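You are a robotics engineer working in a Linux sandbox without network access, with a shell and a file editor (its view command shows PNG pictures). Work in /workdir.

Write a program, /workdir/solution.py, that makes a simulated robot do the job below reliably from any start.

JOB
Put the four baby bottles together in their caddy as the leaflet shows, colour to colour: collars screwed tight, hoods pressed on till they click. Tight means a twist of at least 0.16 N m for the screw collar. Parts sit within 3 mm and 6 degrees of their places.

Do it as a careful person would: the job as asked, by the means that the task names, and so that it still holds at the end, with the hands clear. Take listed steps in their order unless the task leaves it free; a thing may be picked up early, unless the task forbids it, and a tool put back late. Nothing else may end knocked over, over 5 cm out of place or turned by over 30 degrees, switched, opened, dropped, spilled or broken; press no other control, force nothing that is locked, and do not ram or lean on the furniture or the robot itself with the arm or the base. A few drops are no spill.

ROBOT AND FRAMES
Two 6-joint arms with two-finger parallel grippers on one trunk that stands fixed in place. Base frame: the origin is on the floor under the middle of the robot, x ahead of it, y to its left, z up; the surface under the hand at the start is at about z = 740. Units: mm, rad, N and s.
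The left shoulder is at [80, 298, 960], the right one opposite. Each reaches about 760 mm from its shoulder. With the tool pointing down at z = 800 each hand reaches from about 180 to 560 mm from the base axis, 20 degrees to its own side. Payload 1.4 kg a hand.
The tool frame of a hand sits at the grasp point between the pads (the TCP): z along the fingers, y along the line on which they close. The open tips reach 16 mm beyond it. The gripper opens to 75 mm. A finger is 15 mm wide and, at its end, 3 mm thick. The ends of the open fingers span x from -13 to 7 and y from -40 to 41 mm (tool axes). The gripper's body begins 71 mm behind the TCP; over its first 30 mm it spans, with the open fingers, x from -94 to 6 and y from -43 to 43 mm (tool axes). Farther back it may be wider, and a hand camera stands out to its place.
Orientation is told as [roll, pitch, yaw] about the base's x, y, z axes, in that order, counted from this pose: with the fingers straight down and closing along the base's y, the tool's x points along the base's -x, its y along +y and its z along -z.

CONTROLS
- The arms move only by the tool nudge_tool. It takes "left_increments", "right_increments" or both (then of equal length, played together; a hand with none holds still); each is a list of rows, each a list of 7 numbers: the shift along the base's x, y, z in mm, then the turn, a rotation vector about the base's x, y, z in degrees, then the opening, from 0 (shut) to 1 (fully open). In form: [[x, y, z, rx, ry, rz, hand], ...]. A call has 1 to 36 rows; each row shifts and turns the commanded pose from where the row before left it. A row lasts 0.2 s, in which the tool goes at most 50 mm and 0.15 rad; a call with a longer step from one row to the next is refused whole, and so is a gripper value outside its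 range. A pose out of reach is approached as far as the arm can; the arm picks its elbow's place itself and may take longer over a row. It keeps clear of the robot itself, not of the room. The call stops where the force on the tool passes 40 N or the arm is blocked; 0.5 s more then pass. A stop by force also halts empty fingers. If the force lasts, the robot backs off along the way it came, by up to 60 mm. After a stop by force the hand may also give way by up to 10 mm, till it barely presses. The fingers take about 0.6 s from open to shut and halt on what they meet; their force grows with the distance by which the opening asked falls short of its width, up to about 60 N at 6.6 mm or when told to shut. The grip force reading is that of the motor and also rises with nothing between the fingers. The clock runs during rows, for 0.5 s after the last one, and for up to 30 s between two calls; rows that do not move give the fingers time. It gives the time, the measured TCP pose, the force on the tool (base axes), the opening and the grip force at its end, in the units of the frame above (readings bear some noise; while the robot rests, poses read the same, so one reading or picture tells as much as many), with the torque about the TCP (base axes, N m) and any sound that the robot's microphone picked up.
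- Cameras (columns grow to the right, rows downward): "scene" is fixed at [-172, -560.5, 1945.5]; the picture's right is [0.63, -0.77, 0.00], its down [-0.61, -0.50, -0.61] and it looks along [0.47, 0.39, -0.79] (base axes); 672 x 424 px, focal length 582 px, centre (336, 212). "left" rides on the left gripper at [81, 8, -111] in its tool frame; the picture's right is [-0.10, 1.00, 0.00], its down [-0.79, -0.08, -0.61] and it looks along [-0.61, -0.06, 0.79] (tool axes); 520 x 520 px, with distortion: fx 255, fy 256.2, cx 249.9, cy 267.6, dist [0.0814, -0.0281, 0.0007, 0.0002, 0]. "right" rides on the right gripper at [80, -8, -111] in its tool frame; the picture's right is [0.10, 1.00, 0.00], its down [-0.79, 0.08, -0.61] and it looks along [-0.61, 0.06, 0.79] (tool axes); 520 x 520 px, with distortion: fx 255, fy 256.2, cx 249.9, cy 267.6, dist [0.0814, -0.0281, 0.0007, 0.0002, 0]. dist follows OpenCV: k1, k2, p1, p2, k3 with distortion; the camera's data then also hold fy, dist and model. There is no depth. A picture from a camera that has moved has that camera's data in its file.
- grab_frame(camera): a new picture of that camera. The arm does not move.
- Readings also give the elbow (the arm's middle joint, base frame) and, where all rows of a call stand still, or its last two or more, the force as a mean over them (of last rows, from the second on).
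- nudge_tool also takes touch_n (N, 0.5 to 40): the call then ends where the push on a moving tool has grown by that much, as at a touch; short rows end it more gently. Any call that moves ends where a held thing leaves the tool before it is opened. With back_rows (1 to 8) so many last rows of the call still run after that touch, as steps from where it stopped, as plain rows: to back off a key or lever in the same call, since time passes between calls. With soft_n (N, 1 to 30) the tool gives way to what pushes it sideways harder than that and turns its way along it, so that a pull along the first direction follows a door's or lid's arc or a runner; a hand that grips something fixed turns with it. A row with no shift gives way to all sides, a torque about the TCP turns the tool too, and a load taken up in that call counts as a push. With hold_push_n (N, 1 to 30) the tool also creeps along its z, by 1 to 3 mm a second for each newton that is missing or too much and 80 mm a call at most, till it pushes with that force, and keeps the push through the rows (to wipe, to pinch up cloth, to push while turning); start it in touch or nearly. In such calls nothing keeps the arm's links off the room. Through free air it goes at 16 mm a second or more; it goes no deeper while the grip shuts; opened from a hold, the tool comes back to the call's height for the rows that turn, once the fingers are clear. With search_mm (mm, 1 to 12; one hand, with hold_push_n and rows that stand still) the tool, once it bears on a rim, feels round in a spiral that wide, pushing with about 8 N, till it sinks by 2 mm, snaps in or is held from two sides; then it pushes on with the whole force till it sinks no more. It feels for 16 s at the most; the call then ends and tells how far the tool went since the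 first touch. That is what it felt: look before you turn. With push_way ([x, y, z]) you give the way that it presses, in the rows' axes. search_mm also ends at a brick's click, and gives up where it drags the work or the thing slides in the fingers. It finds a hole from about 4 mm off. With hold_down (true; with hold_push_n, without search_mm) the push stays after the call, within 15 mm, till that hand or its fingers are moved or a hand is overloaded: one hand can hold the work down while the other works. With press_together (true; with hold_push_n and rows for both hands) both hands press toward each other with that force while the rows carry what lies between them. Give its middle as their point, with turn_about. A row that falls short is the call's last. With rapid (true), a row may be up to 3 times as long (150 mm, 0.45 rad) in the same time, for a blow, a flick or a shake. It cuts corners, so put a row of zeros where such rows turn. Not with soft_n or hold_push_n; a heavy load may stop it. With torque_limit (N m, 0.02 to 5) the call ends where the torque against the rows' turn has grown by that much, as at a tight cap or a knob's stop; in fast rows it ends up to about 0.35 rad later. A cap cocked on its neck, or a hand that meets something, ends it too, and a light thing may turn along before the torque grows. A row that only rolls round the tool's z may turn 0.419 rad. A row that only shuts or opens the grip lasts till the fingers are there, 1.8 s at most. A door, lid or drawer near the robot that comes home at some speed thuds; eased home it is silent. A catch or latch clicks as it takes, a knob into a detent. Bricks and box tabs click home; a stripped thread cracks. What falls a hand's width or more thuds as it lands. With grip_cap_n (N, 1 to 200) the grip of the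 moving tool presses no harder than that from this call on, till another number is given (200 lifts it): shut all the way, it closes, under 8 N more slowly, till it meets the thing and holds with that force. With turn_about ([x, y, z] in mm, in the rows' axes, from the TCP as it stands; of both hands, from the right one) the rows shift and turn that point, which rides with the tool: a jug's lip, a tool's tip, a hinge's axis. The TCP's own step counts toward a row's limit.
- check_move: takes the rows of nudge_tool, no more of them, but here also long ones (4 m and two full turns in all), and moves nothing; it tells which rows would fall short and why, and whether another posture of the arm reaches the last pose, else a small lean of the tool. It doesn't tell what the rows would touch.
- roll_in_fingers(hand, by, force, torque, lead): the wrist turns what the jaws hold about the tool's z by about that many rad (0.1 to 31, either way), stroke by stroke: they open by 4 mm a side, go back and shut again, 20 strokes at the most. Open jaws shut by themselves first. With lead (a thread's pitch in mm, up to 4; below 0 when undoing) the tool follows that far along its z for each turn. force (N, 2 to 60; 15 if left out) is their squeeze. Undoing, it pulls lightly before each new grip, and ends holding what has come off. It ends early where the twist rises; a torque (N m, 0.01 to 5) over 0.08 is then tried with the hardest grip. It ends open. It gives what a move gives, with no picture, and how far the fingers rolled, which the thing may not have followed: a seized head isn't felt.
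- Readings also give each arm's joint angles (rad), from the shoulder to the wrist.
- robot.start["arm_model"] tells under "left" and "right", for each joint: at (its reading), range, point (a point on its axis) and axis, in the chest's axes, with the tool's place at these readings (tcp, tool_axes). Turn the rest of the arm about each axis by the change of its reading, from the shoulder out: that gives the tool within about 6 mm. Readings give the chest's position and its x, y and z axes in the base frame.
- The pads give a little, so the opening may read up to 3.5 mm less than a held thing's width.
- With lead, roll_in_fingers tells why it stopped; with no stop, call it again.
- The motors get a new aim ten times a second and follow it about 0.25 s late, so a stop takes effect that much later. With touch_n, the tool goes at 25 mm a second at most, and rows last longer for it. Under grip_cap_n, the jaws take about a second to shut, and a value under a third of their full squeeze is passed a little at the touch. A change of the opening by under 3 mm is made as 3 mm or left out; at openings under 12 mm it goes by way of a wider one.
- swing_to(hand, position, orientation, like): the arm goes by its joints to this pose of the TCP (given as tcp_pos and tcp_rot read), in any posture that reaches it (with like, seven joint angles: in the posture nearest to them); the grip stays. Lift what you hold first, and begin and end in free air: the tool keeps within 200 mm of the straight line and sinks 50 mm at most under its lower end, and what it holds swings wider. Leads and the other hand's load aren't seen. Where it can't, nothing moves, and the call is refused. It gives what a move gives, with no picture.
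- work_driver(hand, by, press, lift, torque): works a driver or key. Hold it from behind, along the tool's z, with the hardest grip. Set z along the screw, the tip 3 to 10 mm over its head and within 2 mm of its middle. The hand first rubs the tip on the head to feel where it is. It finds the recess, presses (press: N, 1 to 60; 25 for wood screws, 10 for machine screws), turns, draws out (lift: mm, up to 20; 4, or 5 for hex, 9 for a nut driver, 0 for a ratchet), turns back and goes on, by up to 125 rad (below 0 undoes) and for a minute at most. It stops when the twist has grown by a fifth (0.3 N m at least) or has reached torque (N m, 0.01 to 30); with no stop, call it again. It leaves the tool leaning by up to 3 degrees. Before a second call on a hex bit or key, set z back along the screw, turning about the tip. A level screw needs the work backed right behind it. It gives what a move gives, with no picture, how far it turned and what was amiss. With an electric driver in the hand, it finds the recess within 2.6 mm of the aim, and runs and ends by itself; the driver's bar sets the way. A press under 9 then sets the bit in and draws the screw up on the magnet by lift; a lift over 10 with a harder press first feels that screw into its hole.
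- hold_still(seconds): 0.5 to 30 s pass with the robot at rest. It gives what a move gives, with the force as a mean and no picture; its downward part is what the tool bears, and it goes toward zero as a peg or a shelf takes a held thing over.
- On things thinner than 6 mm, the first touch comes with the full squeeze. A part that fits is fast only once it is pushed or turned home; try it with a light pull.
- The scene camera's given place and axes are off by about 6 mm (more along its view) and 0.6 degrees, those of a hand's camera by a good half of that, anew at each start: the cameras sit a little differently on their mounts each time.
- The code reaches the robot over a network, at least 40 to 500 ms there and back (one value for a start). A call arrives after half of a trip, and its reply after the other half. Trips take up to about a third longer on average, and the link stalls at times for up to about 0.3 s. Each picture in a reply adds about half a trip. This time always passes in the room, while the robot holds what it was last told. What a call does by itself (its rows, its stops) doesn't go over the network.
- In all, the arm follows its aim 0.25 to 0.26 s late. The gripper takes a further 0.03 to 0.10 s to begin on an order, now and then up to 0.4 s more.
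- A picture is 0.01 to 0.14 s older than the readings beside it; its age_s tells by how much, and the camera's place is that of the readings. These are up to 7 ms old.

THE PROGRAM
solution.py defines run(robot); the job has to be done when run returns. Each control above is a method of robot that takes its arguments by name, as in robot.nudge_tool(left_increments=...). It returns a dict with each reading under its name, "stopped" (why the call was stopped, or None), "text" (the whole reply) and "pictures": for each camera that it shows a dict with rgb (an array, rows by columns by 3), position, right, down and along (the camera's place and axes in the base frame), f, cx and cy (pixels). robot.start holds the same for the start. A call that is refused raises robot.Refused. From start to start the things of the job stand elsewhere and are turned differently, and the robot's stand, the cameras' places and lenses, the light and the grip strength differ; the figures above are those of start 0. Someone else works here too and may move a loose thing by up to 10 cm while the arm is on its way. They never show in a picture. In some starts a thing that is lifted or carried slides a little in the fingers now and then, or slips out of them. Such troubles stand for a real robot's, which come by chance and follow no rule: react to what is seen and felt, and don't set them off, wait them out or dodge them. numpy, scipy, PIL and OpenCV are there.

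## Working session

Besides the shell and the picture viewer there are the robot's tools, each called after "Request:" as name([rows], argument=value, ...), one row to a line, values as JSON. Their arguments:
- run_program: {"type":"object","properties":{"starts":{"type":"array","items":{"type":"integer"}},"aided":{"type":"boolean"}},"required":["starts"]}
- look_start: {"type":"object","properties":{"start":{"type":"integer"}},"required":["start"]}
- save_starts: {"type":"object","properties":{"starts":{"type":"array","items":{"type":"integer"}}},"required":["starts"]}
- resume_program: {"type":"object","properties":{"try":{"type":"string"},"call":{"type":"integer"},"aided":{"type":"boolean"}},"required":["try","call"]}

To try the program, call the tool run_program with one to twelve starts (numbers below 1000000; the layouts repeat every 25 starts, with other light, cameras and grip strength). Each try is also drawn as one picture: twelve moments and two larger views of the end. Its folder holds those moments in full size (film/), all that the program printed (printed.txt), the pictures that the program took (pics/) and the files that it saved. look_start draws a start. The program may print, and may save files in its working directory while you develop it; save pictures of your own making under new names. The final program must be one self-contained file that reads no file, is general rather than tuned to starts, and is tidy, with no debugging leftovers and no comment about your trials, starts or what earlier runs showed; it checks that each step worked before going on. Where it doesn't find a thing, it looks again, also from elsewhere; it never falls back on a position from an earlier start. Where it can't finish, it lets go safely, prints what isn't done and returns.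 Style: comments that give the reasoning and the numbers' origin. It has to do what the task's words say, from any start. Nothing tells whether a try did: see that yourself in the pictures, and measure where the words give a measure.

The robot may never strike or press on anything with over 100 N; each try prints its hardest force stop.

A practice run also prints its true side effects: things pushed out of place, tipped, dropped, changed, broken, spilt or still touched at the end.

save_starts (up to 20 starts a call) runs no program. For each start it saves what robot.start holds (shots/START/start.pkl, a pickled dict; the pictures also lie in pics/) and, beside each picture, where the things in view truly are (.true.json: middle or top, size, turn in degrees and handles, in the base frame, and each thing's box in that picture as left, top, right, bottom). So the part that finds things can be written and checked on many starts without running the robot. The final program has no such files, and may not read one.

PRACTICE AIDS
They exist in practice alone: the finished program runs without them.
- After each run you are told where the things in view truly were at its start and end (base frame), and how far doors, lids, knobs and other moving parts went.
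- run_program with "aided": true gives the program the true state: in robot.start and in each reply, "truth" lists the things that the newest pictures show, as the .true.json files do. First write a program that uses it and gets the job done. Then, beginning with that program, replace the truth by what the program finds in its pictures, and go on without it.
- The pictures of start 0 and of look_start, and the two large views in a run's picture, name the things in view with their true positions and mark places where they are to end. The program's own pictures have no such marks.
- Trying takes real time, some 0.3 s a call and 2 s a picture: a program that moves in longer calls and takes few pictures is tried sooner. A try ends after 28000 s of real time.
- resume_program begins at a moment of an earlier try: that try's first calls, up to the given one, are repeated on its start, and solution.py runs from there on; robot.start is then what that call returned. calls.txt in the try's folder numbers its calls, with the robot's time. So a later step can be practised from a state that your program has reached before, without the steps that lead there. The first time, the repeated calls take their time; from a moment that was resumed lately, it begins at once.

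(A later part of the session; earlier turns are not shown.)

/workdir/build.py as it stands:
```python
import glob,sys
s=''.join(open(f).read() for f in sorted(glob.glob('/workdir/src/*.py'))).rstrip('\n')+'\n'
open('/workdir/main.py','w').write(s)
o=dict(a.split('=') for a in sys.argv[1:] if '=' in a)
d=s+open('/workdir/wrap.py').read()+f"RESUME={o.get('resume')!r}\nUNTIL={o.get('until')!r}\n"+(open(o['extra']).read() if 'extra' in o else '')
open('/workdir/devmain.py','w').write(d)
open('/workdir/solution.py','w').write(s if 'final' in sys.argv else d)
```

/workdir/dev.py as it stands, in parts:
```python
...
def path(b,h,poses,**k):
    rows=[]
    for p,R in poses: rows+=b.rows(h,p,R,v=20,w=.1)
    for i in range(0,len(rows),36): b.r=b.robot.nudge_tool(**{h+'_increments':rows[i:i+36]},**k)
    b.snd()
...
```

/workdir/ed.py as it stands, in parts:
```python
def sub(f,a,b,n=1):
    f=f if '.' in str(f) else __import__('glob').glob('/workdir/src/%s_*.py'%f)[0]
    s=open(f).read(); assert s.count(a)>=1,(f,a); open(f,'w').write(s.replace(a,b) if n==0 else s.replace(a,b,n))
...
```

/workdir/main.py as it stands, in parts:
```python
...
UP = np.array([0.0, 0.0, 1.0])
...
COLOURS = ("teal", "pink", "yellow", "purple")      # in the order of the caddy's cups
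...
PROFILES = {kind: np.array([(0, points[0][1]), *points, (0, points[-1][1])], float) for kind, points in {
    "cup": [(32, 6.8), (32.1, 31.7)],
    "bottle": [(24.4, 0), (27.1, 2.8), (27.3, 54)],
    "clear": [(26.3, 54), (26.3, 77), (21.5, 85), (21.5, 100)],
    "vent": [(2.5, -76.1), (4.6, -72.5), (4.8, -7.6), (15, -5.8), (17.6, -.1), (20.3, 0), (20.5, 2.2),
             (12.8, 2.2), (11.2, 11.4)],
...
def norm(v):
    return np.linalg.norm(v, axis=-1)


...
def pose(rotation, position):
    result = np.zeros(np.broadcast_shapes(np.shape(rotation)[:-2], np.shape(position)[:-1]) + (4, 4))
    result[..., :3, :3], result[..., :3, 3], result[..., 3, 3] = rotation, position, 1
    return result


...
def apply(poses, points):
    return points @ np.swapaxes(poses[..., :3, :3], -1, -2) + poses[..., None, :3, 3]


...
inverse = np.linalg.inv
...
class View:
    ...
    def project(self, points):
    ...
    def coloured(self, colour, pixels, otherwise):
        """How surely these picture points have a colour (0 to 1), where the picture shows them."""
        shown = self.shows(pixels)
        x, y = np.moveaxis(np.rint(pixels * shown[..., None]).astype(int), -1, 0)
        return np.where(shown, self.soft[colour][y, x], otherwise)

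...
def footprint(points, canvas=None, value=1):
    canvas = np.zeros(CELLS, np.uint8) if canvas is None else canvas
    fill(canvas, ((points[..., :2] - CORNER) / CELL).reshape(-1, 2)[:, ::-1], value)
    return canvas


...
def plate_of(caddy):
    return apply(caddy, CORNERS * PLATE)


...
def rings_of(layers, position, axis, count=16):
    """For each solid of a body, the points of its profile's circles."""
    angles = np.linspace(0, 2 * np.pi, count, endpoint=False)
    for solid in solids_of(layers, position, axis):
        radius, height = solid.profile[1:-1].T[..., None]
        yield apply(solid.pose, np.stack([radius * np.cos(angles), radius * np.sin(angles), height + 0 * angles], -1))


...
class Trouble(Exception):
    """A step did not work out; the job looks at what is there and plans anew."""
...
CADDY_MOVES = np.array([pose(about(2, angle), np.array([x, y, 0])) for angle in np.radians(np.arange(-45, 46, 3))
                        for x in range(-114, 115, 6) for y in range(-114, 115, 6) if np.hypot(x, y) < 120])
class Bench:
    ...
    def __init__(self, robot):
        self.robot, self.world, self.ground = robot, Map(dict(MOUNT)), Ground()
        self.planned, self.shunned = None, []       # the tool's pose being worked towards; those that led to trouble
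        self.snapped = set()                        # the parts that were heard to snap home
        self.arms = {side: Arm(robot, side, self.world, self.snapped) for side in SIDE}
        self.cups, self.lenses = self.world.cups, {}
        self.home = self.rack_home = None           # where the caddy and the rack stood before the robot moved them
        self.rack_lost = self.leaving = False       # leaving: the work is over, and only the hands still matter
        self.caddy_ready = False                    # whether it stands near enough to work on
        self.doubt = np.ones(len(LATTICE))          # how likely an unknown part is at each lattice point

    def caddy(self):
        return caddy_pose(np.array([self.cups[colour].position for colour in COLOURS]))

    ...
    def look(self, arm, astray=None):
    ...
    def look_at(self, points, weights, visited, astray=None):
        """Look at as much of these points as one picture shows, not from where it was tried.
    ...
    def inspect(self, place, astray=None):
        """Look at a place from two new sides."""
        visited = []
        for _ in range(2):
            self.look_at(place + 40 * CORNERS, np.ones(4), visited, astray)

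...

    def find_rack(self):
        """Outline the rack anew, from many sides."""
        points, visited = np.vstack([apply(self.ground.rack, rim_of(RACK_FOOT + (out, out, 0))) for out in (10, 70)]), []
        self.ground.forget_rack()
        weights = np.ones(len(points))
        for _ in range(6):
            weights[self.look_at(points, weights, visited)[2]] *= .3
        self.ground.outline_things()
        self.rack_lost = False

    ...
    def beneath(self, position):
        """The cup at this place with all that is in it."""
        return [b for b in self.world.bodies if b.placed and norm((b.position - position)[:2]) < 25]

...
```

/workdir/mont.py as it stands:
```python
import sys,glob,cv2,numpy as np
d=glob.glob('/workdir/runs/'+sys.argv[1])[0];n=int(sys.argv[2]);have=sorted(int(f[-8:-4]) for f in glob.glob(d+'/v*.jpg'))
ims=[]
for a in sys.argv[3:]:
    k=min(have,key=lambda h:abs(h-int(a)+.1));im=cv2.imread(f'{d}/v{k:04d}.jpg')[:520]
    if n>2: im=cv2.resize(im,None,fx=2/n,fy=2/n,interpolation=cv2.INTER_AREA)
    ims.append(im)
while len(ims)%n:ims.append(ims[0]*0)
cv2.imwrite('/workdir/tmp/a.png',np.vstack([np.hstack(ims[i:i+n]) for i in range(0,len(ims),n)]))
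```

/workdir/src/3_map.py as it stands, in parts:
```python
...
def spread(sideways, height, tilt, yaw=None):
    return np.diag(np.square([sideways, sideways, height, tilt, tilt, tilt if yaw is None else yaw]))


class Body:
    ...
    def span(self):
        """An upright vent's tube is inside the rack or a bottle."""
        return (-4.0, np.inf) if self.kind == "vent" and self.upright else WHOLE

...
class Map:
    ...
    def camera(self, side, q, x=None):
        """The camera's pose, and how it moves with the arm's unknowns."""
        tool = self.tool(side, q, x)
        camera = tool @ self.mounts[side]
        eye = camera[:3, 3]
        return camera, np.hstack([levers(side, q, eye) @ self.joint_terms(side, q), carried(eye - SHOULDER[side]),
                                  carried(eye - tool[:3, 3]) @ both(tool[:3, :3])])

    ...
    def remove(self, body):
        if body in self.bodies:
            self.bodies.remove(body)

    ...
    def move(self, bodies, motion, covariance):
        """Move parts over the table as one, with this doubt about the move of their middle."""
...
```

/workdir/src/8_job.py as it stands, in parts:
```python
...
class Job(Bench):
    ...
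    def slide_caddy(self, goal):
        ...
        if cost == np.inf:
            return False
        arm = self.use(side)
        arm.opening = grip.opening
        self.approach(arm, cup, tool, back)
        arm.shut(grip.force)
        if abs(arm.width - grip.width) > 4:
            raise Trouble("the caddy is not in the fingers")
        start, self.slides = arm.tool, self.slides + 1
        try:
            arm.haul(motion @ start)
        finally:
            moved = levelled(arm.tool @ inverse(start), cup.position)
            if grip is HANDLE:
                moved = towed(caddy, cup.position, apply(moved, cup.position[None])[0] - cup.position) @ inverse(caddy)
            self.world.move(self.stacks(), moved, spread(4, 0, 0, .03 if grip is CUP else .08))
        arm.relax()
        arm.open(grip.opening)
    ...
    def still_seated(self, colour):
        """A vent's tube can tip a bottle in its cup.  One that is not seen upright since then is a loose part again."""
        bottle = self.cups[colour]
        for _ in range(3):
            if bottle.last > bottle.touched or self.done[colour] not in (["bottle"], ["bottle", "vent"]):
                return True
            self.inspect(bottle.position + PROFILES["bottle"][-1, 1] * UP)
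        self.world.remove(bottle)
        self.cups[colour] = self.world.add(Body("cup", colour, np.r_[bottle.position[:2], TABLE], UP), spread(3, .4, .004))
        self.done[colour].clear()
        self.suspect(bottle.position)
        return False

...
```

View /workdir/tmp/a.png

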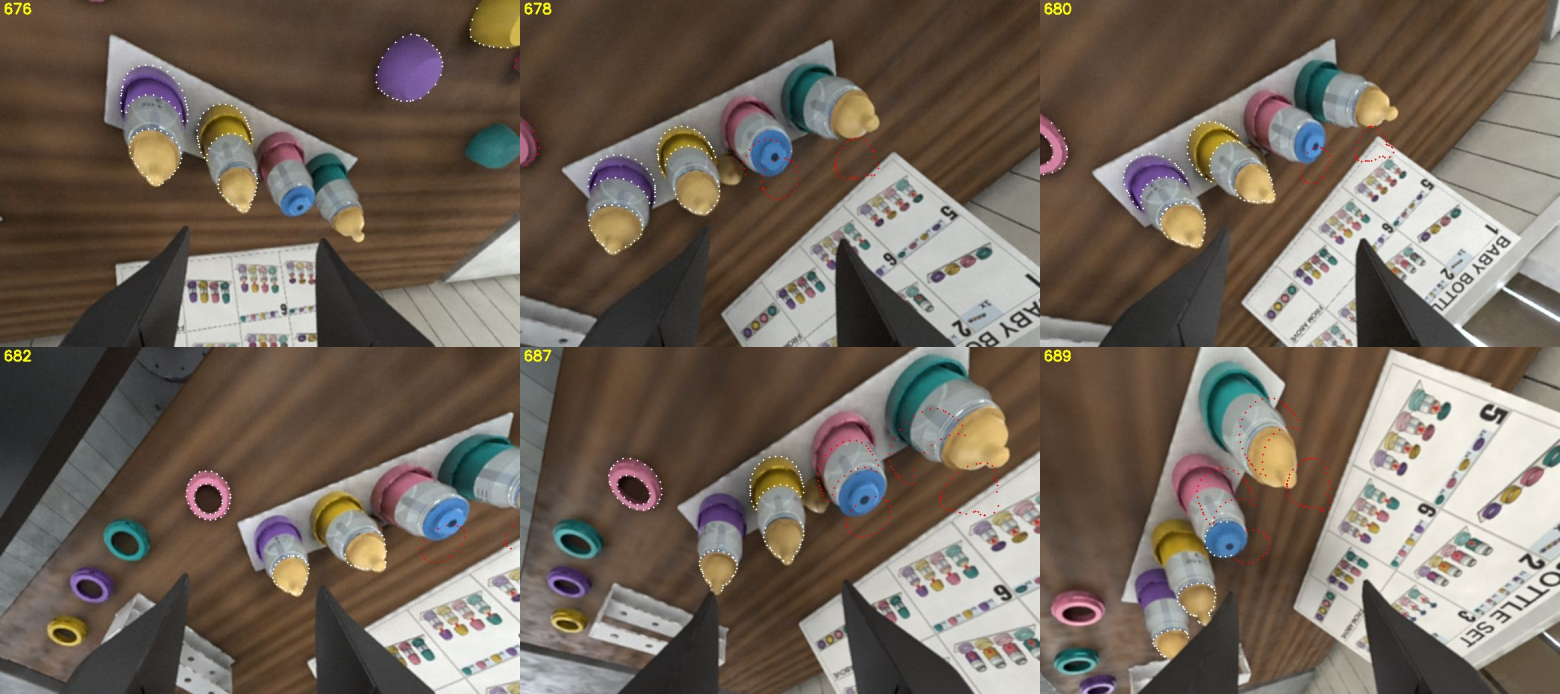

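```bash
cd /workdir && grep -n "    def move" -A22 src/3_map.py && grep -n "caddy_lost\|caddy_missed\|find_caddy" src/*.py wrap.py && sed -n 120,175p wrap.py | cut -c1-220 && cat ed.py
```

```text
183:    def move(self, bodies, motion, covariance):
184-        """Move parts over the table as one, with this doubt about the move of their middle."""
185-        rows, middle = np.zeros((len(self.covariance), 6)), np.mean([body.position for body in bodies], 0)
186-        for body in bodies:
187-            rows[body.slot] = carried(motion[:3, :3] @ (body.position - middle))
188-            body.position = apply(motion, body.position[None])[0]
189-            self.loosen(body, spread(1.5, 0, 0))    # a bottle's play in its cup
190-        self.covariance += rows @ covariance @ rows.T
191-
192-    def relative(self, side, camera, motion, body, position):
193-        """How the body's pose in the camera's axes depends on all unknowns."""
194-        rows = np.zeros((6, len(self.covariance)))
195-        rows[:, body.slot] = np.eye(6)
196-        rows[:, self.slots[side]] = -carried(position - camera[:3, 3]) @ motion
197-        return both(camera[:3, :3].T) @ rows
198-
199-    def update(self, change, learnt):
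200-        self.covariance -= learnt
201-        self.covariance = (self.covariance + self.covariance.T) / 2
202-        for side, slot in self.slots.items():
203-            self.errors[side] = self.errors[side] + change[slot]
204-        for body in self.bodies:
205-            body.position, body.axis = body.position + change[body.slot][:3], turn(change[body.slot][3:]) @ body.axis
src/3_map.py:99:        self.caddy_missed = 0                       # pictures in a row that should have shown a cup and did not
src/3_map.py:411:            self.caddy_missed = 0
src/3_map.py:413:            self.caddy_missed += cups_missed > 0
src/7_bench.py:83:        was_lost = self.caddy_lost
src/7_bench.py:86:        if self.caddy_lost and not was_lost:
src/7_bench.py:91:    def caddy_lost(self):
src/7_bench.py:92:        return self.world.caddy_missed >= 2
src/7_bench.py:185:    def find_caddy(self):
src/7_bench.py:467:        if self.caddy_lost and not self.leaving:
src/7_bench.py:470:                self.find_caddy()
src/8_job.py:227:        self.find_caddy()
wrap.py:130:    s.world.cups = s.cups; vars(s).setdefault('nearer', 0); vars(s).setdefault('leaving', False); vars(s).setdefault('slides', 1); vars(s.world).setdefault('caddy_missed', 0); vars(s).setdefault('caddy_ready', False)
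wrap.py:155:    hook(Bench, 'find_caddy', lambda s: (focus(*list(s.cups.values())[::3]), L(' find_caddy')), lambda s, r: L(' caddy', s.caddy()[:2, 3], np.degrees(turn_of(s.caddy()[:3, :3])[2]).round(), 'home', np.array(gap(s.caddy(), s.home)) * (1, 57.3)))
                vars(x).update({k: go(v) for k, v in o.items() if k != '__c'})
            return memo[id(o)]
        if isinstance(o, dict): return {k: go(v) for k, v in o.items()}
        if isinstance(o, list): return [go(v) for v in o]
        return o
    s = go(Up(gzip.open(name)).load()); s.robot = robot; s.ground.points = Ground().points
    for a in s.arms.values(): a.robot = robot; a.snapped = vars(s).setdefault("snapped", set()); vars(a).setdefault("handled", None)
    vars(s.ground).setdefault('rack', np.eye(4))
    if 'board' not in vars(s.ground): s.ground.outline_things(); s.rack_home = s.ground.rack; s.rack_lost = False
    vars(s.ground).setdefault("rack", np.eye(4)); vars(s.world).setdefault("table", widened(s.ground.table, -20))
    s.world.cups = s.cups; vars(s).setdefault('nearer', 0); vars(s).setdefault('leaving', False); vars(s).setdefault('slides', 1); vars(s.world).setdefault('caddy_missed', 0); vars(s).setdefault('caddy_ready', False)
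    Body.ends = 0.0; Body.touched = 0
    if '069_start74' in name: s.cups['pink'].touched = s.world.looks
    for c, b in vars(s).pop('stacks', {}).items(): s.world.remove(s.cups[c]); s.cups[c] = b; b.layers.append(('cup', c, -8.0))
    return s
def ck(s, *a):
    save(s, f'ck{P.n:04d}.pk'); L('==', *a, f'real {time.time() - T0:.0f} wait {P.wait:.0f}')
DBG = []
def install():
    hook(Load, 'fitted', after=lambda s, r, *a: DBG.append(f'{r[0].support:.2f}/{r[0].count}' if r[0] else '-'))
    hook(Load, 'check', after=lambda s, r, *a: setattr(s, 'ok', not s.unseen))
    hook(Bench, 'look', after=after_look)
    hook(Bench, 'approach', lambda s, arm, body, tool, back: (focus(body), L(' approach', arm.side, B(body), 'q', (100 * s.world.joints(arm.side, tool)).round())))
    hook(Bench, 'carry', lambda s, b, so, ta: setattr(P, 'target', ta))
    hook(Bench, 'take', lambda s, b, so, o: L(' take grip', so.options[o][0].grip.height, 'lean', np.degrees(so.options[o][0].grip.leans[so.options[o][1]]).round(), 'open', round(so.options[o][0].opening), 'cost', so.cos
    hook(Bench, 'lower', lambda s, arm, st, tool: (focus(st.base), L(' put q', (100 * s.world.joints(arm.side, tool)).round(), st.position, st.axis)), lambda s, r, *a: r or L(' SLID'))
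    hook(Bench, 'stand_up', lambda s, b: L(' STAND_UP', B(b)))
    hook(Map, 'add', after=lambda s, r, b, c: b.seen and FOCUS.append(b))
    hook(Arm, 'shut', after=lambda s, r, f: L('  shut', s.width, P.last[s.side + '_gripper_force']))
    hook(Arm, 'settle', lambda s, *a, **k: setattr(P, 'n0', P.n), lambda s, r, goal, *a, **k: P.n > P.n0 + 2 and L('  settle', P.n - P.n0, 'off', s.tool[:3, 3] - goal[:3, 3]))
    hook(Arm, 'line', after=lambda s, r, *a, **k: s.load and FOCUS and L('  line', apply(s.tool, s.load.inside[0][None])[0] - (FOCUS[0].position + SEATS[s.load.body.kind][0] * UP), 'w', s.width))
    hook(Job, 'twist', after=lambda s, r, arm, collar, st, **k: L('  twist', r, k, B(collar), tr('collar', collar.position)))
    hook(Arm, 'follow', after=lambda s, r, path, press=0, **k: np.any(press) and L('  press', np.max(press), len(path), 'F', P.last[s.side + '_force'], 'M', P.last[s.side + '_moment'], 'tcp', s.tool[:3, 3], 'w', s.width)
    hook(Bench, 'search', lambda s, *a, **k: (focus(), L(' search')))
    hook(Bench, 'inspect', lambda s, p, *a: L(' inspect', p))
    hook(Bench, 'find_caddy', lambda s: (focus(*list(s.cups.values())[::3]), L(' find_caddy')), lambda s, r: L(' caddy', s.caddy()[:2, 3], np.degrees(turn_of(s.caddy()[:3, :3])[2]).round(), 'home', np.array(gap(s.caddy()
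    hook(Job, 'slide_caddy', lambda s, g: L(' slide_caddy', g[:2, 3], np.degrees(turn_of(g[:3, :3])[2]).round()))
    hook(Job, 'move_rack', lambda s, g: (focus(), L(' move_rack from', s.ground.rack[:2, 3], np.degrees(turn_of(s.ground.rack[:3, :3])[2]).round(), 'to', g[:2, 3], np.degrees(turn_of(g[:3, :3])[2]).round())))
    hook(Bench, 'find_rack', lambda s: L(' reckoned', s.ground.rack[:2, 3], np.degrees(turn_of(s.ground.rack[:3, :3])[2]).round()), lambda s, r: L(' rack', s.ground.rack[:2, 3], np.degrees(turn_of(s.ground.rack[:3, :3])[
    hook(Job, 'return_caddy', lambda s: ck(s, 'return_caddy'))
    hook(Job, 'shift_caddy', after=lambda s, r, b: r and L(' SHIFTED_CADDY', B(b)))
    hook(Arm, 'haul', after=lambda s, r, g: L('  haul off', s.tool[:3, 3] - g[:3, 3], 'lag', s.world.tool(s.side, s.aim)[:3, 3] - s.tool[:3, 3]))
    hook(Job, 'drag', lambda s, b: L(' drag', B(b)))
    hook(Job, 'make_room', lambda s, b, *a: L(' make_room', B(b)))
    hook(Bench, 'set_aside', lambda s, b, *a: L(' set_aside', B(b)))
    hook(Job, 'fit', lambda s, kind: ck(s, 'fit', kind))
    hook(Job, 'bring_caddy', lambda s: L('== caddy', s.caddy()[:2, 3], [round(min(norm((c.position - x)[:2]) for x in SHOULDER.values())) for c in s.cups.values()]))
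    hook(Job, 'find_all', lambda s: ck(s, 'find_all', len(s.world.bodies)), lambda s, r: L('found', {k: len(s.loose(k)) for k in STEPS}, len(s.world.bodies)))
    hook(Job, 'seated', after=lambda s, r, b, c, *a: L(' seated', r, b.position - s.cups[c].position, B(b)))
    hook(Job, 'stroke', after=lambda s, r, *a: L(' stroke', r.side, 'lean', np.degrees(BAND.leans[r.lean]).round(), 'deg', 4 * len(r.spins) - 4, 'N', r.press))
    ALOG = open('a.txt', 'w', buffering=1)
    hook(Arm, 'play', after=lambda s, r, aims, **k: ALOG.write(repr((P.n, s.side, len(aims), s.aim.round(5).tolist(), s.q.tolist(), s.sag.round(5).tolist(), bool(s.pushed.any()), bool(r), np.round(aims[-2] if len(aims) >
    hook(Trouble, '__init__', lambda s, *a: L('TROUBLE', *a))
plain_run = run
def run(robot):
    global P, T0, QLOG
def sub(f,a,b,n=1):
    f=f if '.' in str(f) else __import__('glob').glob('/workdir/src/%s_*.py'%f)[0]
    s=open(f).read(); assert s.count(a)>=1,(f,a); open(f,'w').write(s.replace(a,b) if n==0 else s.replace(a,b,n))
def span(f,a,b,t):
    "replace from a up to (not incl.) b"
    f=f if '.' in str(f) else __import__('glob').glob('/workdir/src/%s_*.py'%f)[0]
    s=open(f).read();i=s.index(a);j=s.index(b,i+1) if b else len(s);open(f,'w').write(s[:i]+t+s[j:])
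```

```bash
cd /workdir && sed -n 260,480p src/7_bench.py
```

```text
        places = [(x, y, TABLE) for x in range(250, 640, 15) for y in range(-570, 571, 15)]
        places = np.array([p for p in places if min(norm((p - s)[:2]) for s in SHOULDER.values()) < 580])
        # Room for the part and the fingers; the more and the nearer the middle, where both arms get, the better.
        room_left = free[cells_of(places)] - RADIUS[body.kind]
        order = np.argsort(-np.minimum(room_left, 45) + abs(places[:, 1]) / 20 + abs(places[:, 0] - 360) / 20)
        chosen = []
        for place in places[order[room_left[order] > 14]]:
            if len(chosen) < count and all(norm(place - other) > 55 for other in chosen):
                chosen.append(place)
        stations = []
        lying = [TIPPED[body.kind][0]] + [180] * int(body.axis[2] < -.95) if body.tipped else [RESTS[body.kind][0][0]]
        for tilt in tilts or lying:
            for heading in np.arange(8 if tilt % 180 else 1) * np.pi / 4:
                axis = about(2, heading) @ about(1, np.radians(tilt)) @ UP
                points = body.points((np.zeros(3), axis))
                offset = -np.r_[points.mean(0)[:2], points[:, 2].min()]
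                stations += [Station(self.world, room, grips_for(body), place + offset, axis, [20 * UP])
                             for place in chosen if free[cells_of(place + offset + points)].min() > 10]
        return stations

    # ---- taking and putting

    def approach(self, arm, body, tool, back):
        """Bring the fingers round a part, looking on the way, as someone may move it.  Gives the pose reached."""
        inside, planned, glimpses = body.in_view(tool), body.position, 0
        in_caddy = body.placed or body.kind == "collar" and body.position[2] > TABLE + 4 and bool(self.beneath(planned))
        self.planned, arm.handled = tool, (body.kind, body.colour)
        arm.travel(arm.joints([shifted(tool, back)])[0], self.room())
        arm.back = back
        # The last look is from 3 mm higher on the part, where a small error meets neither table nor flange.
        for shift in (None, .5 * back + 3 * body.axis, 3 * body.axis):
            if shift is not None:
                arm.settle(shifted(tool, shift), 2 + norm(shift) / 20, 2.5 + norm(shift) / 20)
            view = self.look(arm)
            # What is out of sight is taken to be where it was seen last; a moved caddy shows in any look.
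            glimpses += self.sees(body) or in_caddy or body.exposed(view, self.camera(arm)) < .5
            if body not in self.world.bodies or norm(body.position - planned) > 15 or shift is not None and not glimpses:
                if not glimpses:
                    self.world.remove(body)
                self.suspect(planned)
                raise Trouble(f"the {body.colour} {body.kind} is not where it was")
            tool = aimed(tool, inside, body.position, body.axis)
        for _ in range(3):                          # a light part is easily nudged on the last millimetres
            arm.settle(tool, step=4)
            self.look(arm)
            tool = aimed(tool, inside, body.position, body.axis)
            if arm.near(tool, 2, 2.5):
                return tool
        if gap(arm.tool, tool)[0] > 7:
            raise Trouble(f"the hand does not get to the {body.colour} {body.kind}")
        return tool

    def take(self, body, source, option):
        choices, lean = source.options[option]
        arm, grip = self.use(choices.side), choices.grip
        arm.opening = choices.opening
        _, tool, back = choices.best(lean)
        self.approach(arm, body, tool, back)
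        arm.shut(grip.force)
        if abs(arm.width - grip.width) > grip.slack:
            self.world.loosen(body, body.rest_spread(8))
            raise Trouble(f"the fingers closed to {arm.width:.0f} mm on the {body.colour} {body.kind}")
        arm.load, start = Load(body, grip, arm.tool), arm.tool
        self.world.remove(body)
        arm.back = source.shifts[-1]
        for shift in source.shifts:
            arm.line(shifted(start, shift), 6)
        if arm.width < grip.width - 4.5:            # it creeps out over its taper: put it back while it is still held
            arm.line(start, 6)
            arm.load, arm.back = None, back
            self.world.add(body, body.rest_spread(8))
            raise Trouble(f"the {body.colour} {body.kind} does not hold in the fingers")
        arm.back = None
        self.look(arm)
        return arm

    def lower(self, arm, station, tool):
        """Bring the part in the hand down on a station.  False if it slid in the fingers on the way."""
        load, base, anchor = arm.load, station.base, arm.load.anchor
        height, rise, near, release = SEATS[load.body.kind] if base else (0, 20, 6, -.5)

        # A squeezed teat is 1.5 mm farther from the camera than it looks, and cocks on the vent's knob from 2 mm on.
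        allowance = 1.5 * (load.body.kind == "teat") * unit(tool[:3, 0] * (1, 1, 0))

        def goal(over):                             # a seat is where the map has it now
            place = base.position + height * UP + allowance if base else station.position
            return aimed(tool, load.inside, place + over * UP, station.axis)

        arm.travel(arm.joints([goal(rise + 6)])[0], self.room())
        self.look(arm)
        if load.anchor is not anchor:
            return False
        arm.settle(goal(rise), 2, 3)
        arm.back = rise * UP
        arm.settle(goal(near), 1.5, 3)
        if base:
            base.touched = self.world.looks
        for aside in ASIDES:
            for _ in range(4 if base else 0):
                self.look(arm)
                if load.anchor is not anchor:
                    return False
                if arm.near(shifted(goal(near), aside), .9, 1.7):
                    break
                arm.settle(shifted(goal(near), aside), .7, 1.4)
            if release == near:
                return True
            # No farther than the seat: pressed on it, a leaning hand gives way sideways.
            arm.line(shifted(arm.tool, (goal(release)[2, 3] - arm.tool[2, 3]) * UP), 3)
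            if not base or arm.tool[2, 3] - goal(0)[2, 3] < 3:
                return True
            arm.line(shifted(arm.tool, (goal(near)[2, 3] - arm.tool[2, 3]) * UP), 4)
            if load.unseen > 1 and load.body.kind != "collar":      # only a collar is often lost in the hand's shadow
                break
        arm.leave()
        self.inspect(base.position)                 # the part in the hand may have hidden its seat
        raise Trouble(f"the {load.body.colour} {load.body.kind} does not go down on its seat")

    def put(self, arm, station):
        """Set the part in the hand down at a station, planning for the way that it truly lies in the fingers."""
        load, base = arm.load, station.base
        kind, colour = load.body.kind, load.body.colour
        for _ in range(3):
            cost, tool, back = station.way(arm)
            if cost == np.inf:
                raise Trouble(f"the {colour} {kind} cannot be put there as it lies in the fingers")
            self.planned = tool
            if self.lower(arm, station, tool):
                break
            arm.leave()
        else:
            raise Trouble(f"the {colour} {kind} keeps sliding in the fingers")
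        arm.relax()
        level = base.position[2] + SEATS[kind].height if base else station.position[2]
        body, arm.load = Body(kind, colour, np.r_[apply(arm.tool, load.inside[0][None])[0, :2], level], station.axis), None
        if kind != "vent" and station.axis[2] < 1:  # it falls upright, or lies as only a tumbled part does
            body.askew = station.axis[2] < np.cos(np.radians(TIPPED[kind][1] + 1))
            body.position, body.axis = (body.position, body.axis) if body.askew else (np.r_[body.position[:2], TABLE], UP)
        body.seen = 1
        self.world.add(body, spread(2, 2, .04) if base and kind != "bottle" else body.rest_spread(3))
        arm.open(load.grip.opening)
        arm.back = back
        arm.leave()
        self.look(arm, kind)
        if not self.sees(body):
            self.suspect(body.position)
            if kind == "teat" and body in self.world.bodies:
                self.world.remove(body)             # a cocked teat can pass for a level one where that is expected

    def put_anywhere(self, arm):
        """Set the part in the hand down on the table, as nearly as it rests as the hand can."""
        rest = RESTS[arm.load.body.kind][0][0]
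        for tilt in sorted([rest, *range(12, 181, 24)], key=lambda tilt: abs(tilt - rest)):
            ways = [(stop.way(arm)[0], stop) for stop in self.stops(arm.load.body, tilts=[tilt])]
            cost, stop = min(ways, key=lambda way: way[0], default=(np.inf, None))
            if cost < np.inf:
                return self.put(arm, stop)
        raise Trouble("there is no place to set a part down")

    def carry(self, body, source, target):
        self.put(self.take(body, source, (source.cost + target.cost).argmin()), target)

    def stand_up(self, body):
        """One move towards having a tipped part upright.  It may have to be turned round or laid on its side first."""
        source, targets, stops = self.source(body), [], self.stops(body, count=6)
        for tilt in np.linspace(0, TIPPED[body.kind][1], 4):
            targets += self.stops(body, tilts=[tilt], count=6)
            cost, first = cheapest(source, targets, stops)
            if cost < 3 * RELAY:
                break
        if cost < np.inf:
            self.carry(body, source, first)
        elif not self.clear_round(body, lambda *without: cheapest(self.source(body, *without), targets, stops)[0]):
            self.inspect(body.position, body.kind)
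            raise Trouble(f"there is no way to stand the {body.colour} {body.kind} up")

    def clear_round(self, body, cost, *places):
        """Set aside a neighbour of this part or these places.  False if the cost without all neighbours stays infinite."""
        places = np.array([body.position, *places])
        others = {b: norm((places - b.position)[:, :2]).min() for b in self.world.bodies
                  if b is not body and not b.placed and b.seen >= 2}
        others = {b: distance / 50 + self.source(b).cost.min() for b, distance in others.items() if distance < 160}
        if cost(*(b for b in others if others[b] < np.inf)) == np.inf:
            return False
        self.set_aside(min(others, key=lambda b: others[b] + min(cost(b), 30)),
                       distance_to(sum(footprint(place[None]) for place in places) > 0) < 130)
        return True

    def set_aside(self, body, barred):
        source, stops = self.source(body), self.stops(body, barred)
        costs = [(source.cost + stop.cost).min() for stop in stops]
        if min(costs, default=np.inf) == np.inf:
            raise Trouble(f"the {body.colour} {body.kind} is in the way and cannot be moved")
        self.carry(body, source, stops[np.argmin(costs)])

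    def recover(self):
        """After trouble: draw the hands back, and leave them empty."""
        for arm in self.arms.values():
            # A part that keeps meeting the table does not lie in the fingers as it seems to.  It is let go there.
            if arm.load and (abs(arm.width - arm.load.grip.width) > arm.load.grip.slack + 2.5
                             or arm.load.bumps >= 2 and arm.tool[2, 3] < TABLE + HEIGHT["bottle"]):
                arm.load = None
                self.suspect(arm.tool[:3, 3])
            if not arm.load and not arm.opening:
                arm.relax()
                arm.open(arm.width + 14)
            arm.leave()
        if self.caddy_lost and not self.leaving:
            before = self.caddy()
            try:
                self.find_caddy()
            finally:
                self.home = self.caddy() @ inverse(before) @ self.home
        if self.rack_lost and not self.leaving:
            before = self.ground.rack
            self.find_rack()
            self.rack_home = self.ground.rack @ inverse(before) @ self.rack_home
        for arm in self.arms.values():
            if arm.load:
                self.look(arm)
                self.put_anywhere(arm)
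```

```bash
cd /workdir && cat > tmp/e.py <<'EOF'
import sys;sys.path.insert(0,'/workdir')
from ed import *
span(7,'    def find_caddy(self):','    def find_rack(self):','''    def line_cups(self, since):
        """Two cups that were seen after this look give the row: bring the others back on it.  Gives how many were seen."""
        cups = [self.cups[colour] for colour in COLOURS]
        seen = [step for step, cup in enumerate(cups) if cup.last > since]
        for step, cup in enumerate(cups):
            if len(seen) >= 2 and step not in seen:
                first, last = cups[seen[0]].position, cups[seen[-1]].position
                off = (first + (last - first) * (step - seen[0]) / (seen[-1] - seen[0]) - cup.position) * (1, 1, 0)
                if norm(off) > 6:
                    self.world.move(self.beneath(cup.position), pose(np.eye(3), off), spread(4, 0, 0))
        return len(seen)

    def find_caddy(self):
        """Find the caddy after a move: the place where its colours fit best is tried, till each cup was seen."""
        cups, visited, since = list(self.cups.values()), [], self.world.looks
        places = self.caddy() @ CADDY_MOVES
        stacks = self.stacks()
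        for wanted in (4, 4, 4, 4, 4, 3, 3, 2):     # a bottle that was knocked over is never seen in its cup
            points = apply(self.caddy(), np.array([(x, y, 60) for x in range(-200, 201, 50) for y in (-60, 0, 60)], float))
            arm, view, _ = self.look_at(points, np.ones(len(points)), visited)
            if sum(map(self.sees, cups)) < 2:
                motions, fit = places @ inverse(self.caddy()), 0
                for cup in cups:
                    layers = [layer for layer in cup.layers if layer[1] == cup.colour]
                    points = np.vstack(list(rings_of(layers, cup.position, cup.axis, 5))[:len(layers)]).reshape(-1, 3)
                    pixels = view.project(apply(inverse(self.camera(arm)) @ motions, points))
                    fit += view.coloured(cup.colour, pixels, .3).mean(1)    # out of sight: neither for nor against
                self.world.move(stacks, motions[fit.argmax()], spread(6, 0, 0, .05))
                for body in [b for b in self.world.bodies if b not in stacks and self.beneath(b.position)]:
                    self.world.remove(body)         # it was a moved cup, taken for something else
                self.look(arm)
                since = self.world.looks - 1
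            if self.line_cups(since) >= wanted:
                footprint(plate_of(self.caddy()), self.ground.plates)
                self.caddy_ready = self.caddy_slid = False
                return
        self.lose_caddy()

    def lose_caddy(self):
        self.world.caddy_missed = 2
        raise Trouble("the caddy is not where it was")

''')
sub(7,'''        if self.caddy_lost and not was_lost:
            raise Trouble("the caddy is not where it was")
''','''        if self.caddy_lost and not was_lost:
            self.lose_caddy()
''')
sub(7,'''        self.caddy_ready = False                    # whether it stands near enough to work on
''','''        self.caddy_ready = False                    # whether it stands near enough to work on
        self.caddy_slid = False                     # whether the robot has moved it since it was last found
''')
sub(7,'''        if self.caddy_lost and not self.leaving:
            before = self.caddy()
''','''        if self.caddy_slid and not self.leaving:
            self.find_caddy()
        if self.caddy_lost and not self.leaving:    # someone else has moved it, and so given it a new place
            before = self.caddy()
''')
sub(8,'''        start, self.slides = arm.tool, self.slides + 1
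''','''        start, self.slides, self.caddy_slid = arm.tool, self.slides + 1, True
''')
sub(8,'''            self.inspect(bottle.position + PROFILES["bottle"][-1, 1] * UP)
        self.world.remove(bottle)
''','''            self.line_cups(bottle.touched)
            self.inspect(bottle.position + PROFILES["bottle"][-1, 1] * UP)
        if bottle.last > bottle.touched:
            return True
        if self.line_cups(bottle.touched) < 2:
            self.lose_caddy()
        self.world.remove(bottle)
''')
sub('wrap.py',"vars(s).setdefault('caddy_ready', False)","vars(s).setdefault('caddy_ready', False); vars(s).setdefault('caddy_slid', False)")
EOF
./py tmp/e.py && grep -n "def still_seated" -A20 src/8_job.py && sed -n 385,414p src/3_map.py
```

```text
343:    def still_seated(self, colour):
344-        """A vent's tube can tip a bottle in its cup.  One that is not seen upright since then is a loose part again."""
345-        bottle = self.cups[colour]
346-        for _ in range(3):
347-            if bottle.last > bottle.touched or self.done[colour] not in (["bottle"], ["bottle", "vent"]):
348-                return True
349-            self.line_cups(bottle.touched)
350-            self.inspect(bottle.position + PROFILES["bottle"][-1, 1] * UP)
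351-        if bottle.last > bottle.touched:
352-            return True
353-        if self.line_cups(bottle.touched) < 2:
354-            self.lose_caddy()
355-        self.world.remove(bottle)
356-        self.cups[colour] = self.world.add(Body("cup", colour, np.r_[bottle.position[:2], TABLE], UP), spread(3, .4, .004))
357-        self.done[colour].clear()
358-        self.suspect(bottle.position)
359-        return False
360-
361-    def fit(self, kind):
362-        """One move towards having a part of this kind on each bottle.  True once all four are there."""
363-        for earlier in STEPS[:STEPS.index(kind)]:
        """Drop parts whose place is in plain sight and empty, or taken by a like part."""
        camera, _ = self.camera(side, q)
        ahead, cups_missed = self.ahead(view, camera), 0
        for body, solids in ahead.items():
            if body.last == self.looks or body.turned or norm(solids[0].middle) > 520:
                continue
            if not body.placed and any(b.last == self.looks and b.colour == body.colour and not b.placed
                                       and norm(more[0].middle - solids[0].middle) < 1.5 * RADIUS[body.kind]
                                       and (body.askew or b.askew) for b, more in ahead.items()):
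                self.remove(body)
                continue
            shape = solids[0].template(view)
            for other in in_hand + [s for b, more in ahead.items() if b is not body for s in more]:
                if norm(other.middle) < norm(solids[0].middle) + 15 and norm(other.middle - solids[0].middle) > 20:
                    other.paint(view, shape, 0)
            area = int(shape.sum())
            if area < 120 or body.exposed(view, camera) < .7:
                continue
            coloured = (shape & view.masks[body.colour]).sum() / area
            if body in self.cups.values():
                cups_missed += coloured < .8
            elif coloured < .25:                    # bare wood in its place counts double
                body.missed += 1 + ((shape & view.wood & (1 - view.masks["tan"])).sum() > .6 * area)
                if body.missed > min(body.seen, 3):
                    self.remove(body)
        if any(cup.last == self.looks for cup in self.cups.values()):
            self.caddy_missed = 0
        else:
            self.caddy_missed += cups_missed > 0
```

```bash
cd /workdir && python3 build.py resume=069_start70:650 until=collar
```

```text
(no output)
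```

Request:
resume_program(try="069_start70", call=650, aided=true)

```text
start 70: the program ran to its end; ended at 2807 s after 558 calls; force stops 0; side effects: none; picture: runs/072_start70/film.png
truly, at the start (base frame, mm): bottle caddy middle [510.0, 30.0, 756.0], turned -78.0 degrees; baby bottle middle [275.0, 57.0, 790.0], turned 11.0 degrees; vent tube middle [361.0, -182.0, 753.0], turned -74.0 degrees; teat middle [676.0, -353.0, 760.0], turned 166.0 degrees; baby bottle middle [717.0, 361.0, 790.0], turned 33.0 degrees; vent tube middle [358.0, -120.0, 753.0], turned 140.0 degrees; teat middle [688.0, -261.0, 760.0], turned 162.0 degrees; baby bottle middle [451.0, 332.0, 790.0], turned -150.0 degrees; vent tube middle [417.0, -480.0, 753.0], turned 63.0 degrees; teat middle [594.0, -201.0, 760.0], turned 20.0 degrees; baby bottle middle [566.0, 426.0, 790.0], turned -40.0 degrees; vent tube middle [341.0, -259.0, 753.0], turned 72.0 degrees; teat middle [505.0, -207.0, 760.0], turned 160.0 degrees; screw collar middle [247.0, -228.0, 749.0], turned 87.0 degrees; bottle hood middle [429.0, 435.0, 764.0], turned 67.0 degrees; screw collar middle [280.0, -104.0, 749.0], turned -5.0 degrees
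truly, at the end (base frame, mm): bottle caddy middle [472.0, 16.0, 756.0], turned -98.0 degrees; baby bottle middle [487.0, 139.0, 798.0], turned 23.0 degrees; vent tube middle [453.0, -105.0, 816.0], turned 68.0 degrees; teat middle [469.0, -26.0, 870.0], turned -176.0 degrees; teat middle [487.0, 139.0, 870.0], turned 19.0 degrees; baby bottle middle [454.0, -105.0, 798.0], turned -92.0 degrees; vent tube middle [475.0, 55.0, 816.0], turned 58.0 degrees; teat middle [454.0, -105.0, 870.0], turned -123.0 degrees; screw collar middle [247.0, -228.0, 749.0], turned 87.0 degrees; bottle hood middle [429.0, 435.0, 764.0], turned 67.0 degrees; screw collar middle [280.0, -104.0, 749.0], turned -5.0 degrees; screw collar middle [275.0, -437.0, 749.0], turned 10.0 degrees; bottle hood middle [285.0, 306.0, 764.0], turned -87.0 degrees; screw collar middle [254.0, -326.0, 749.0], turned 97.0 degrees; bottle hood middle [338.0, 216.0, 764.0], turned 162.0 degrees; drying stand middle [422.0, -325.0, 780.0], turned -90.0 degrees
Trying again: the tan teat is not where it was.
Trying again: a teat is missing.
Trying again: a teat is missing.
Trying again: a teat is missing.
Trying again: a teat is missing.
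Trying again: a teat is missing.
Trying again: a teat is missing.
Trying again: a teat is missing.
Trying again: there is no way to bring the tan teat.
Trying again: there is no way to bring the tan teat.
Trying again: there is no way to bring the tan teat.
Trying again: there is no way to bring the tan teat.
Trying again: there is no way to bring the tan teat.
Trying again: there is no way to bring the tan teat.
Trying again: a teat is missing.
Trying again: a teat is missing.
Trying again: a teat is missing.
Trying again: a teat is missing.
Trying again: a teat is missing.
Trying again: a teat is missing.
Giving up: too many tries went wrong.
Not done on the teal bottle: collar, hood.
Not done on the pink bottle: teat, collar, hood.
Not done on the yellow bottle: collar, hood.
Not done on the purple bottle: collar, hood.
END calls 1208 clock 2807 real 907 wait 601
```

```bash
cd /workdir && W=200 ./lg 072_start70 674 1210 . | grep -v "look . n[0-9]*$" | head -70
```

```text
 674 1313 find_caddy
 676 1316 look r n5 | -teal bottle [517.5 147.4 748.] t0 s63 T [-47.5 12.6 -0.] tilt 0 | +purple bottle [379.8 -57.8 748.] t0 s72 T [-7.8 -7.2 -0.] tilt 0
 678 1320 look r n5 | +teal bottle [473.4 165.4 748.] t0 s64 T [-3.4 -5.4 -0.] tilt 0 | +purple bottle [379.9 -58.3 748.] t0 s73 T [-7.9 -6.7 -0.] tilt 0
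 678 1320 caddy [427. 53.] -113.0 home [90.2 35.6]
 678 1320 set_aside tan teat [480.4 34. 740.3] t0 s2
 678 1320 take grip 26 lean 42.0 open 34 cost 0.4 0.3 RELAY [445. -420. 739.5] [0. 0. 1.]
 678 1320 approach right tan teat [480.4 34. 740.3] t0 s2 q [50. 111. 97. 91. 88. -121.]
 680 1328 look r n4 | -tan teat [480.6 33.5 740.3] t0 s2 T [-27.6 0.5 7.7] tilt 0
 682 1331 look r n2 | -tan teat [480.6 33.5 740.3] t0 s2 T [-27.6 0.5 7.7] tilt 0
 682 1331 TROUBLE the tan teat is not where it was
 683 1334 == fit teat real 60 wait 36
 683 1334 search
 714 1408 inspect [443.3 90. 849.1]
 718 1414 TROUBLE a teat is missing
 718 1414 == fit teat real 100 wait 65
 718 1414 search
 750 1500 inspect [443.4 90.1 849.1]
 754 1507 TROUBLE a teat is missing
 754 1507 == fit teat real 143 wait 96
 754 1507 search
 787 1593 inspect [443.4 90.4 849.]
 791 1600 TROUBLE a teat is missing
 791 1600 == fit teat real 186 wait 129
 791 1600 search
 823 1688 inspect [443.4 90.6 849.]
 827 1695 TROUBLE a teat is missing
 827 1695 == fit teat real 230 wait 162
 827 1695 search
 858 1779 inspect [443.4 90.7 849.]
 862 1787 TROUBLE a teat is missing
 862 1787 == fit teat real 276 wait 197
 862 1787 search
 895 1875 inspect [443.4 90.7 849.]
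 899 1882 TROUBLE a teat is missing
 899 1882 == fit teat real 322 wait 235
 899 1882 search
 931 1970 inspect [443.4 90.7 849.]
 935 1977 TROUBLE a teat is missing
 935 1977 == fit teat real 372 wait 274
 935 1977 search
 937 1981 == fit teat real 375 wait 275
 937 1981 search
 937 1981 == caddy [427.4 53.7] [435, 437, 452, 401]
 937 1981 slide_caddy [476.1 21.5] -95.0
 937 1981 approach left yellow bottle [412.3 16.2 747.7] t1 s122 q [59. 53. 183. 32. 109. -72.]
 939 1985 look l n5 | +yellow bottle [412.3 16.2 747.7] t1 s123 T [-6.3 -7.2 0.3] tilt 0
 941 1988 look l n4 | +yellow bottle [412.3 16.1 747.7] t1 s124 T [-6.3 -7.1 0.3] tilt 0
 943 1991 look l n3 | -yellow bottle [412.3 16.1 747.7] t1 s124 T [-6.3 -7.1 0.3] tilt 0
 945 1994 look l n4 | +yellow bottle [412.3 16.1 747.7] t1 s125 T [-6.3 -7.1 0.3] tilt 0
 946 1995 shut 52.8 54.8
 955 2004 haul off [3.5 1.9 0.9] lag [24.2 -16.3 15.3]
 958 2008 find_caddy
 960 2012 look l n4 | +teal bottle [490.5 147.8 748.1] t0 s122 T [-3.5 -8.8 -0.1] tilt 0 | +purple bottle [462.9 -95.4 748.1] t0 s110 T [-8.9 -9.6 -0.1] tilt 0
 960 2012 caddy [477.7 26.2] -96.0 home [39.4 19.2]
 960 2012 == fit teat real 404 wait 303
 960 2012 search
 960 2012 == caddy [477.7 26.2] [457, 483, 504, 452]
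 960 2012 == fit teat real 404 wait 303
 960 2012 search
 960 2012 make_room tan teat [513.8 21.9 740.2] t0 s2
 960 2012 inspect [513.8 21.9 740.2]
 964 2042 TROUBLE there is no way to bring the tan teat
 964 2042 == fit teat real 437 wait 312
 964 2042 search
 964 2042 make_room tan teat [513.1 20.5 740.2] t0 s2
 964 2042 inspect [513.1 20.5 740.2]
 968 2072 TROUBLE there is no way to bring the tan teat
 968 2072 == fit teat real 469 wait 321
 968 2072 search
 968 2072 make_room tan teat [513.7 19.6 740.2] t0 s2
```

```bash
cd /workdir && ./py mont.py 072_start70 3 678 680 682 716 718 937 && sed -n 416,519p src/3_map.py
```

```text
COMPASS = about(2, np.arange(12) * np.pi / 6)[..., 0]
# 90 directions, some 21 degrees apart, and the upright.
AXES = [UP] + [np.array([np.sqrt(1 - z * z) * np.cos(2.4 * i), np.sqrt(1 - z * z) * np.sin(2.4 * i), z])
               for i, z in enumerate(np.linspace(.975, -1, 90))]


def middle_of(mask):
    moments = cv2.moments(mask, True)
    return np.array([moments["m10"], moments["m01"]]) / max(moments["m00"], 1), moments["m00"]


class Blob:
    """A patch of colour that no known part accounts for.  `free` are the pixels that nothing known covers."""

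    def __init__(self, view, camera, colour, mask, free):
        self.view, self.camera, self.colour, self.mask, self.free = view, camera, colour, mask, free
        self.eye = camera[:3, 3]
        self.centre, self.area = middle_of(mask)

    def ray(self, pixels):
        return unit(self.view.rays(pixels)) @ self.camera[:3, :3].T

    def on_level(self, pixels, height):
        rays = self.ray(pixels)
        return self.eye + rays * ((height - self.eye[2]) / np.minimum(rays[..., 2:], -.05))

    def shape(self, body):
        return body.solids(self.camera)[0].template(self.view) & self.free

    def overlap(self, shape):
        return cv2.countNonZero(shape & self.mask) / cv2.countNonZero(shape | self.mask)

    def resting(self, kind):
        """Guesses, as (overlap, body), of a part that lies on the table in one of its usual ways."""
        for tilt, height in RESTS[kind]:
            offset = (-15 if tilt else 4) if kind == "vent" else PROFILES[kind][1:-1, 1].mean()
            level = TABLE + height + offset * np.cos(np.radians(tilt))
            spot = self.on_level(self.centre, level)
            if (spot[:2] < WORK_AREA[0]).any() or (spot[:2] > WORK_AREA[1]).any() or norm(spot - self.eye) > 600:
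                continue
            axes = [UP]
            if tilt:                                # along the blob, or any way round if the tube is hidden
                flat = self.on_level(np.argwhere(self.mask)[::3, ::-1], level)[:, :2]
                way = np.r_[np.linalg.eigh(np.cov(flat.T))[1][:, 1], 0]
                whole = cv2.countNonZero(grow(self.mask, 4) & (1 - self.free)) == 0
                axes = about(2, np.arange(0, 16, 8 if whole else 1) * np.pi / 8) @ (
                    np.cos(np.radians(tilt)) * UP + np.sin(np.radians(tilt)) * way)
            for axis in axes:
                body = Body(kind, self.colour, spot - offset * axis, axis)
                for _ in range(3):                  # slide it till its pixels' middle is the blob's
                    shape = self.shape(body)
                    centre, area = middle_of(shape)
                    if not .4 < area / self.area < 2.5:
                        break
                    body.position = body.position + spot - self.on_level(centre, level)
                else:
                    yield self.overlap(shape), body

    def tumbled(self, kind):
        """Guesses of a part that lies in any way, as far off as the blob's size says."""
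        offset, ray = 0 if kind == "vent" else PROFILES[kind][1:-1, 1].mean(), self.ray(self.centre)
        start = 1.4 * RADIUS[kind] * self.view.focal[0] / np.sqrt(self.area)
        if self.area < 300 or self.eye[2] + start * ray[2] < TABLE - 120:      # too small, or a drawing
            return
        for axis in AXES:
            middle, body = self.eye + start * ray, Body(kind, self.colour, None, axis, True)
            for _ in range(4):
                body.position = middle - offset * axis
                shape = self.shape(body)
                centre, area = middle_of(shape)
                if area < .1 * self.area:
                    break
                own = self.ray(centre)
                middle = self.eye + (unit(middle - self.eye) + ray - own) * norm(middle - self.eye) * np.sqrt(area / self.area)
            else:
                highest = 125 if kind == "vent" or axis[2] > .5 else 35     # tipped over, the rest stay on a cup at most
                if -12 < body.lowest() < highest and body.position[0] > WORK_AREA[0, 0] - 40:
                    yield self.overlap(shape), body

    def recognise(self, others, doubt, astray, expected):
        """The part that best explains the blob, and its sighting.  `doubt` (rad) is that of the camera's tilt."""
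        def likeliest(guesses, count):
            return [body for overlap, body in sorted(guesses, key=lambda guess: -guess[0])[:count] if overlap > .45]

        def score(body):
            covariance = body.rest_spread(20 if body.askew else 8) + spread(0, 1.5 + 300 * doubt, .02 + doubt)
            into = both(self.camera[:3, :3].T)
            sighting = sight(self.view, body.layers, *body.in_view(self.camera), others, into @ covariance @ into.T, 6, body.span)
            least = 15 if body.kind == "bottle" and body in expected else 22        # a cup hides half of a sleeve
            if not sighting or sighting.support < .65 or sighting.count < least:
                return 0, None, None
            shape = solids_of(body.layers, sighting.position, sighting.axis, body.span)[0].template(self.view)
            fit = sighting.support * self.overlap(shape & self.free)
            if body.askew and not body.slot:        # a free pose fits many things, so it has to fit better, and whole
                body.position, body.axis = apply(self.camera, sighting.position[None])[0], self.camera[:3, :3] @ sighting.axis
                fit = (fit - .12) * (sighting.count > 1.6 * least and not (shape[[0, -1]].any() or shape[:, [0, -1]].any()))
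            return fit, body, sighting

        guesses = [guess for kind in KINDS[self.colour] for guess in self.resting(kind)]
        offers = [(.5, None, None), *map(score, likeliest(guesses, 2))]
        offers += map(score, likeliest([(self.overlap(self.shape(body)), body) for body in expected], 2))
        if astray in KINDS[self.colour] and max(offer[0] for offer in offers) < .8:
            offers += map(score, likeliest(self.tumbled(astray), 5))
        return max(offers, key=lambda offer: offer[0])[1:]
```

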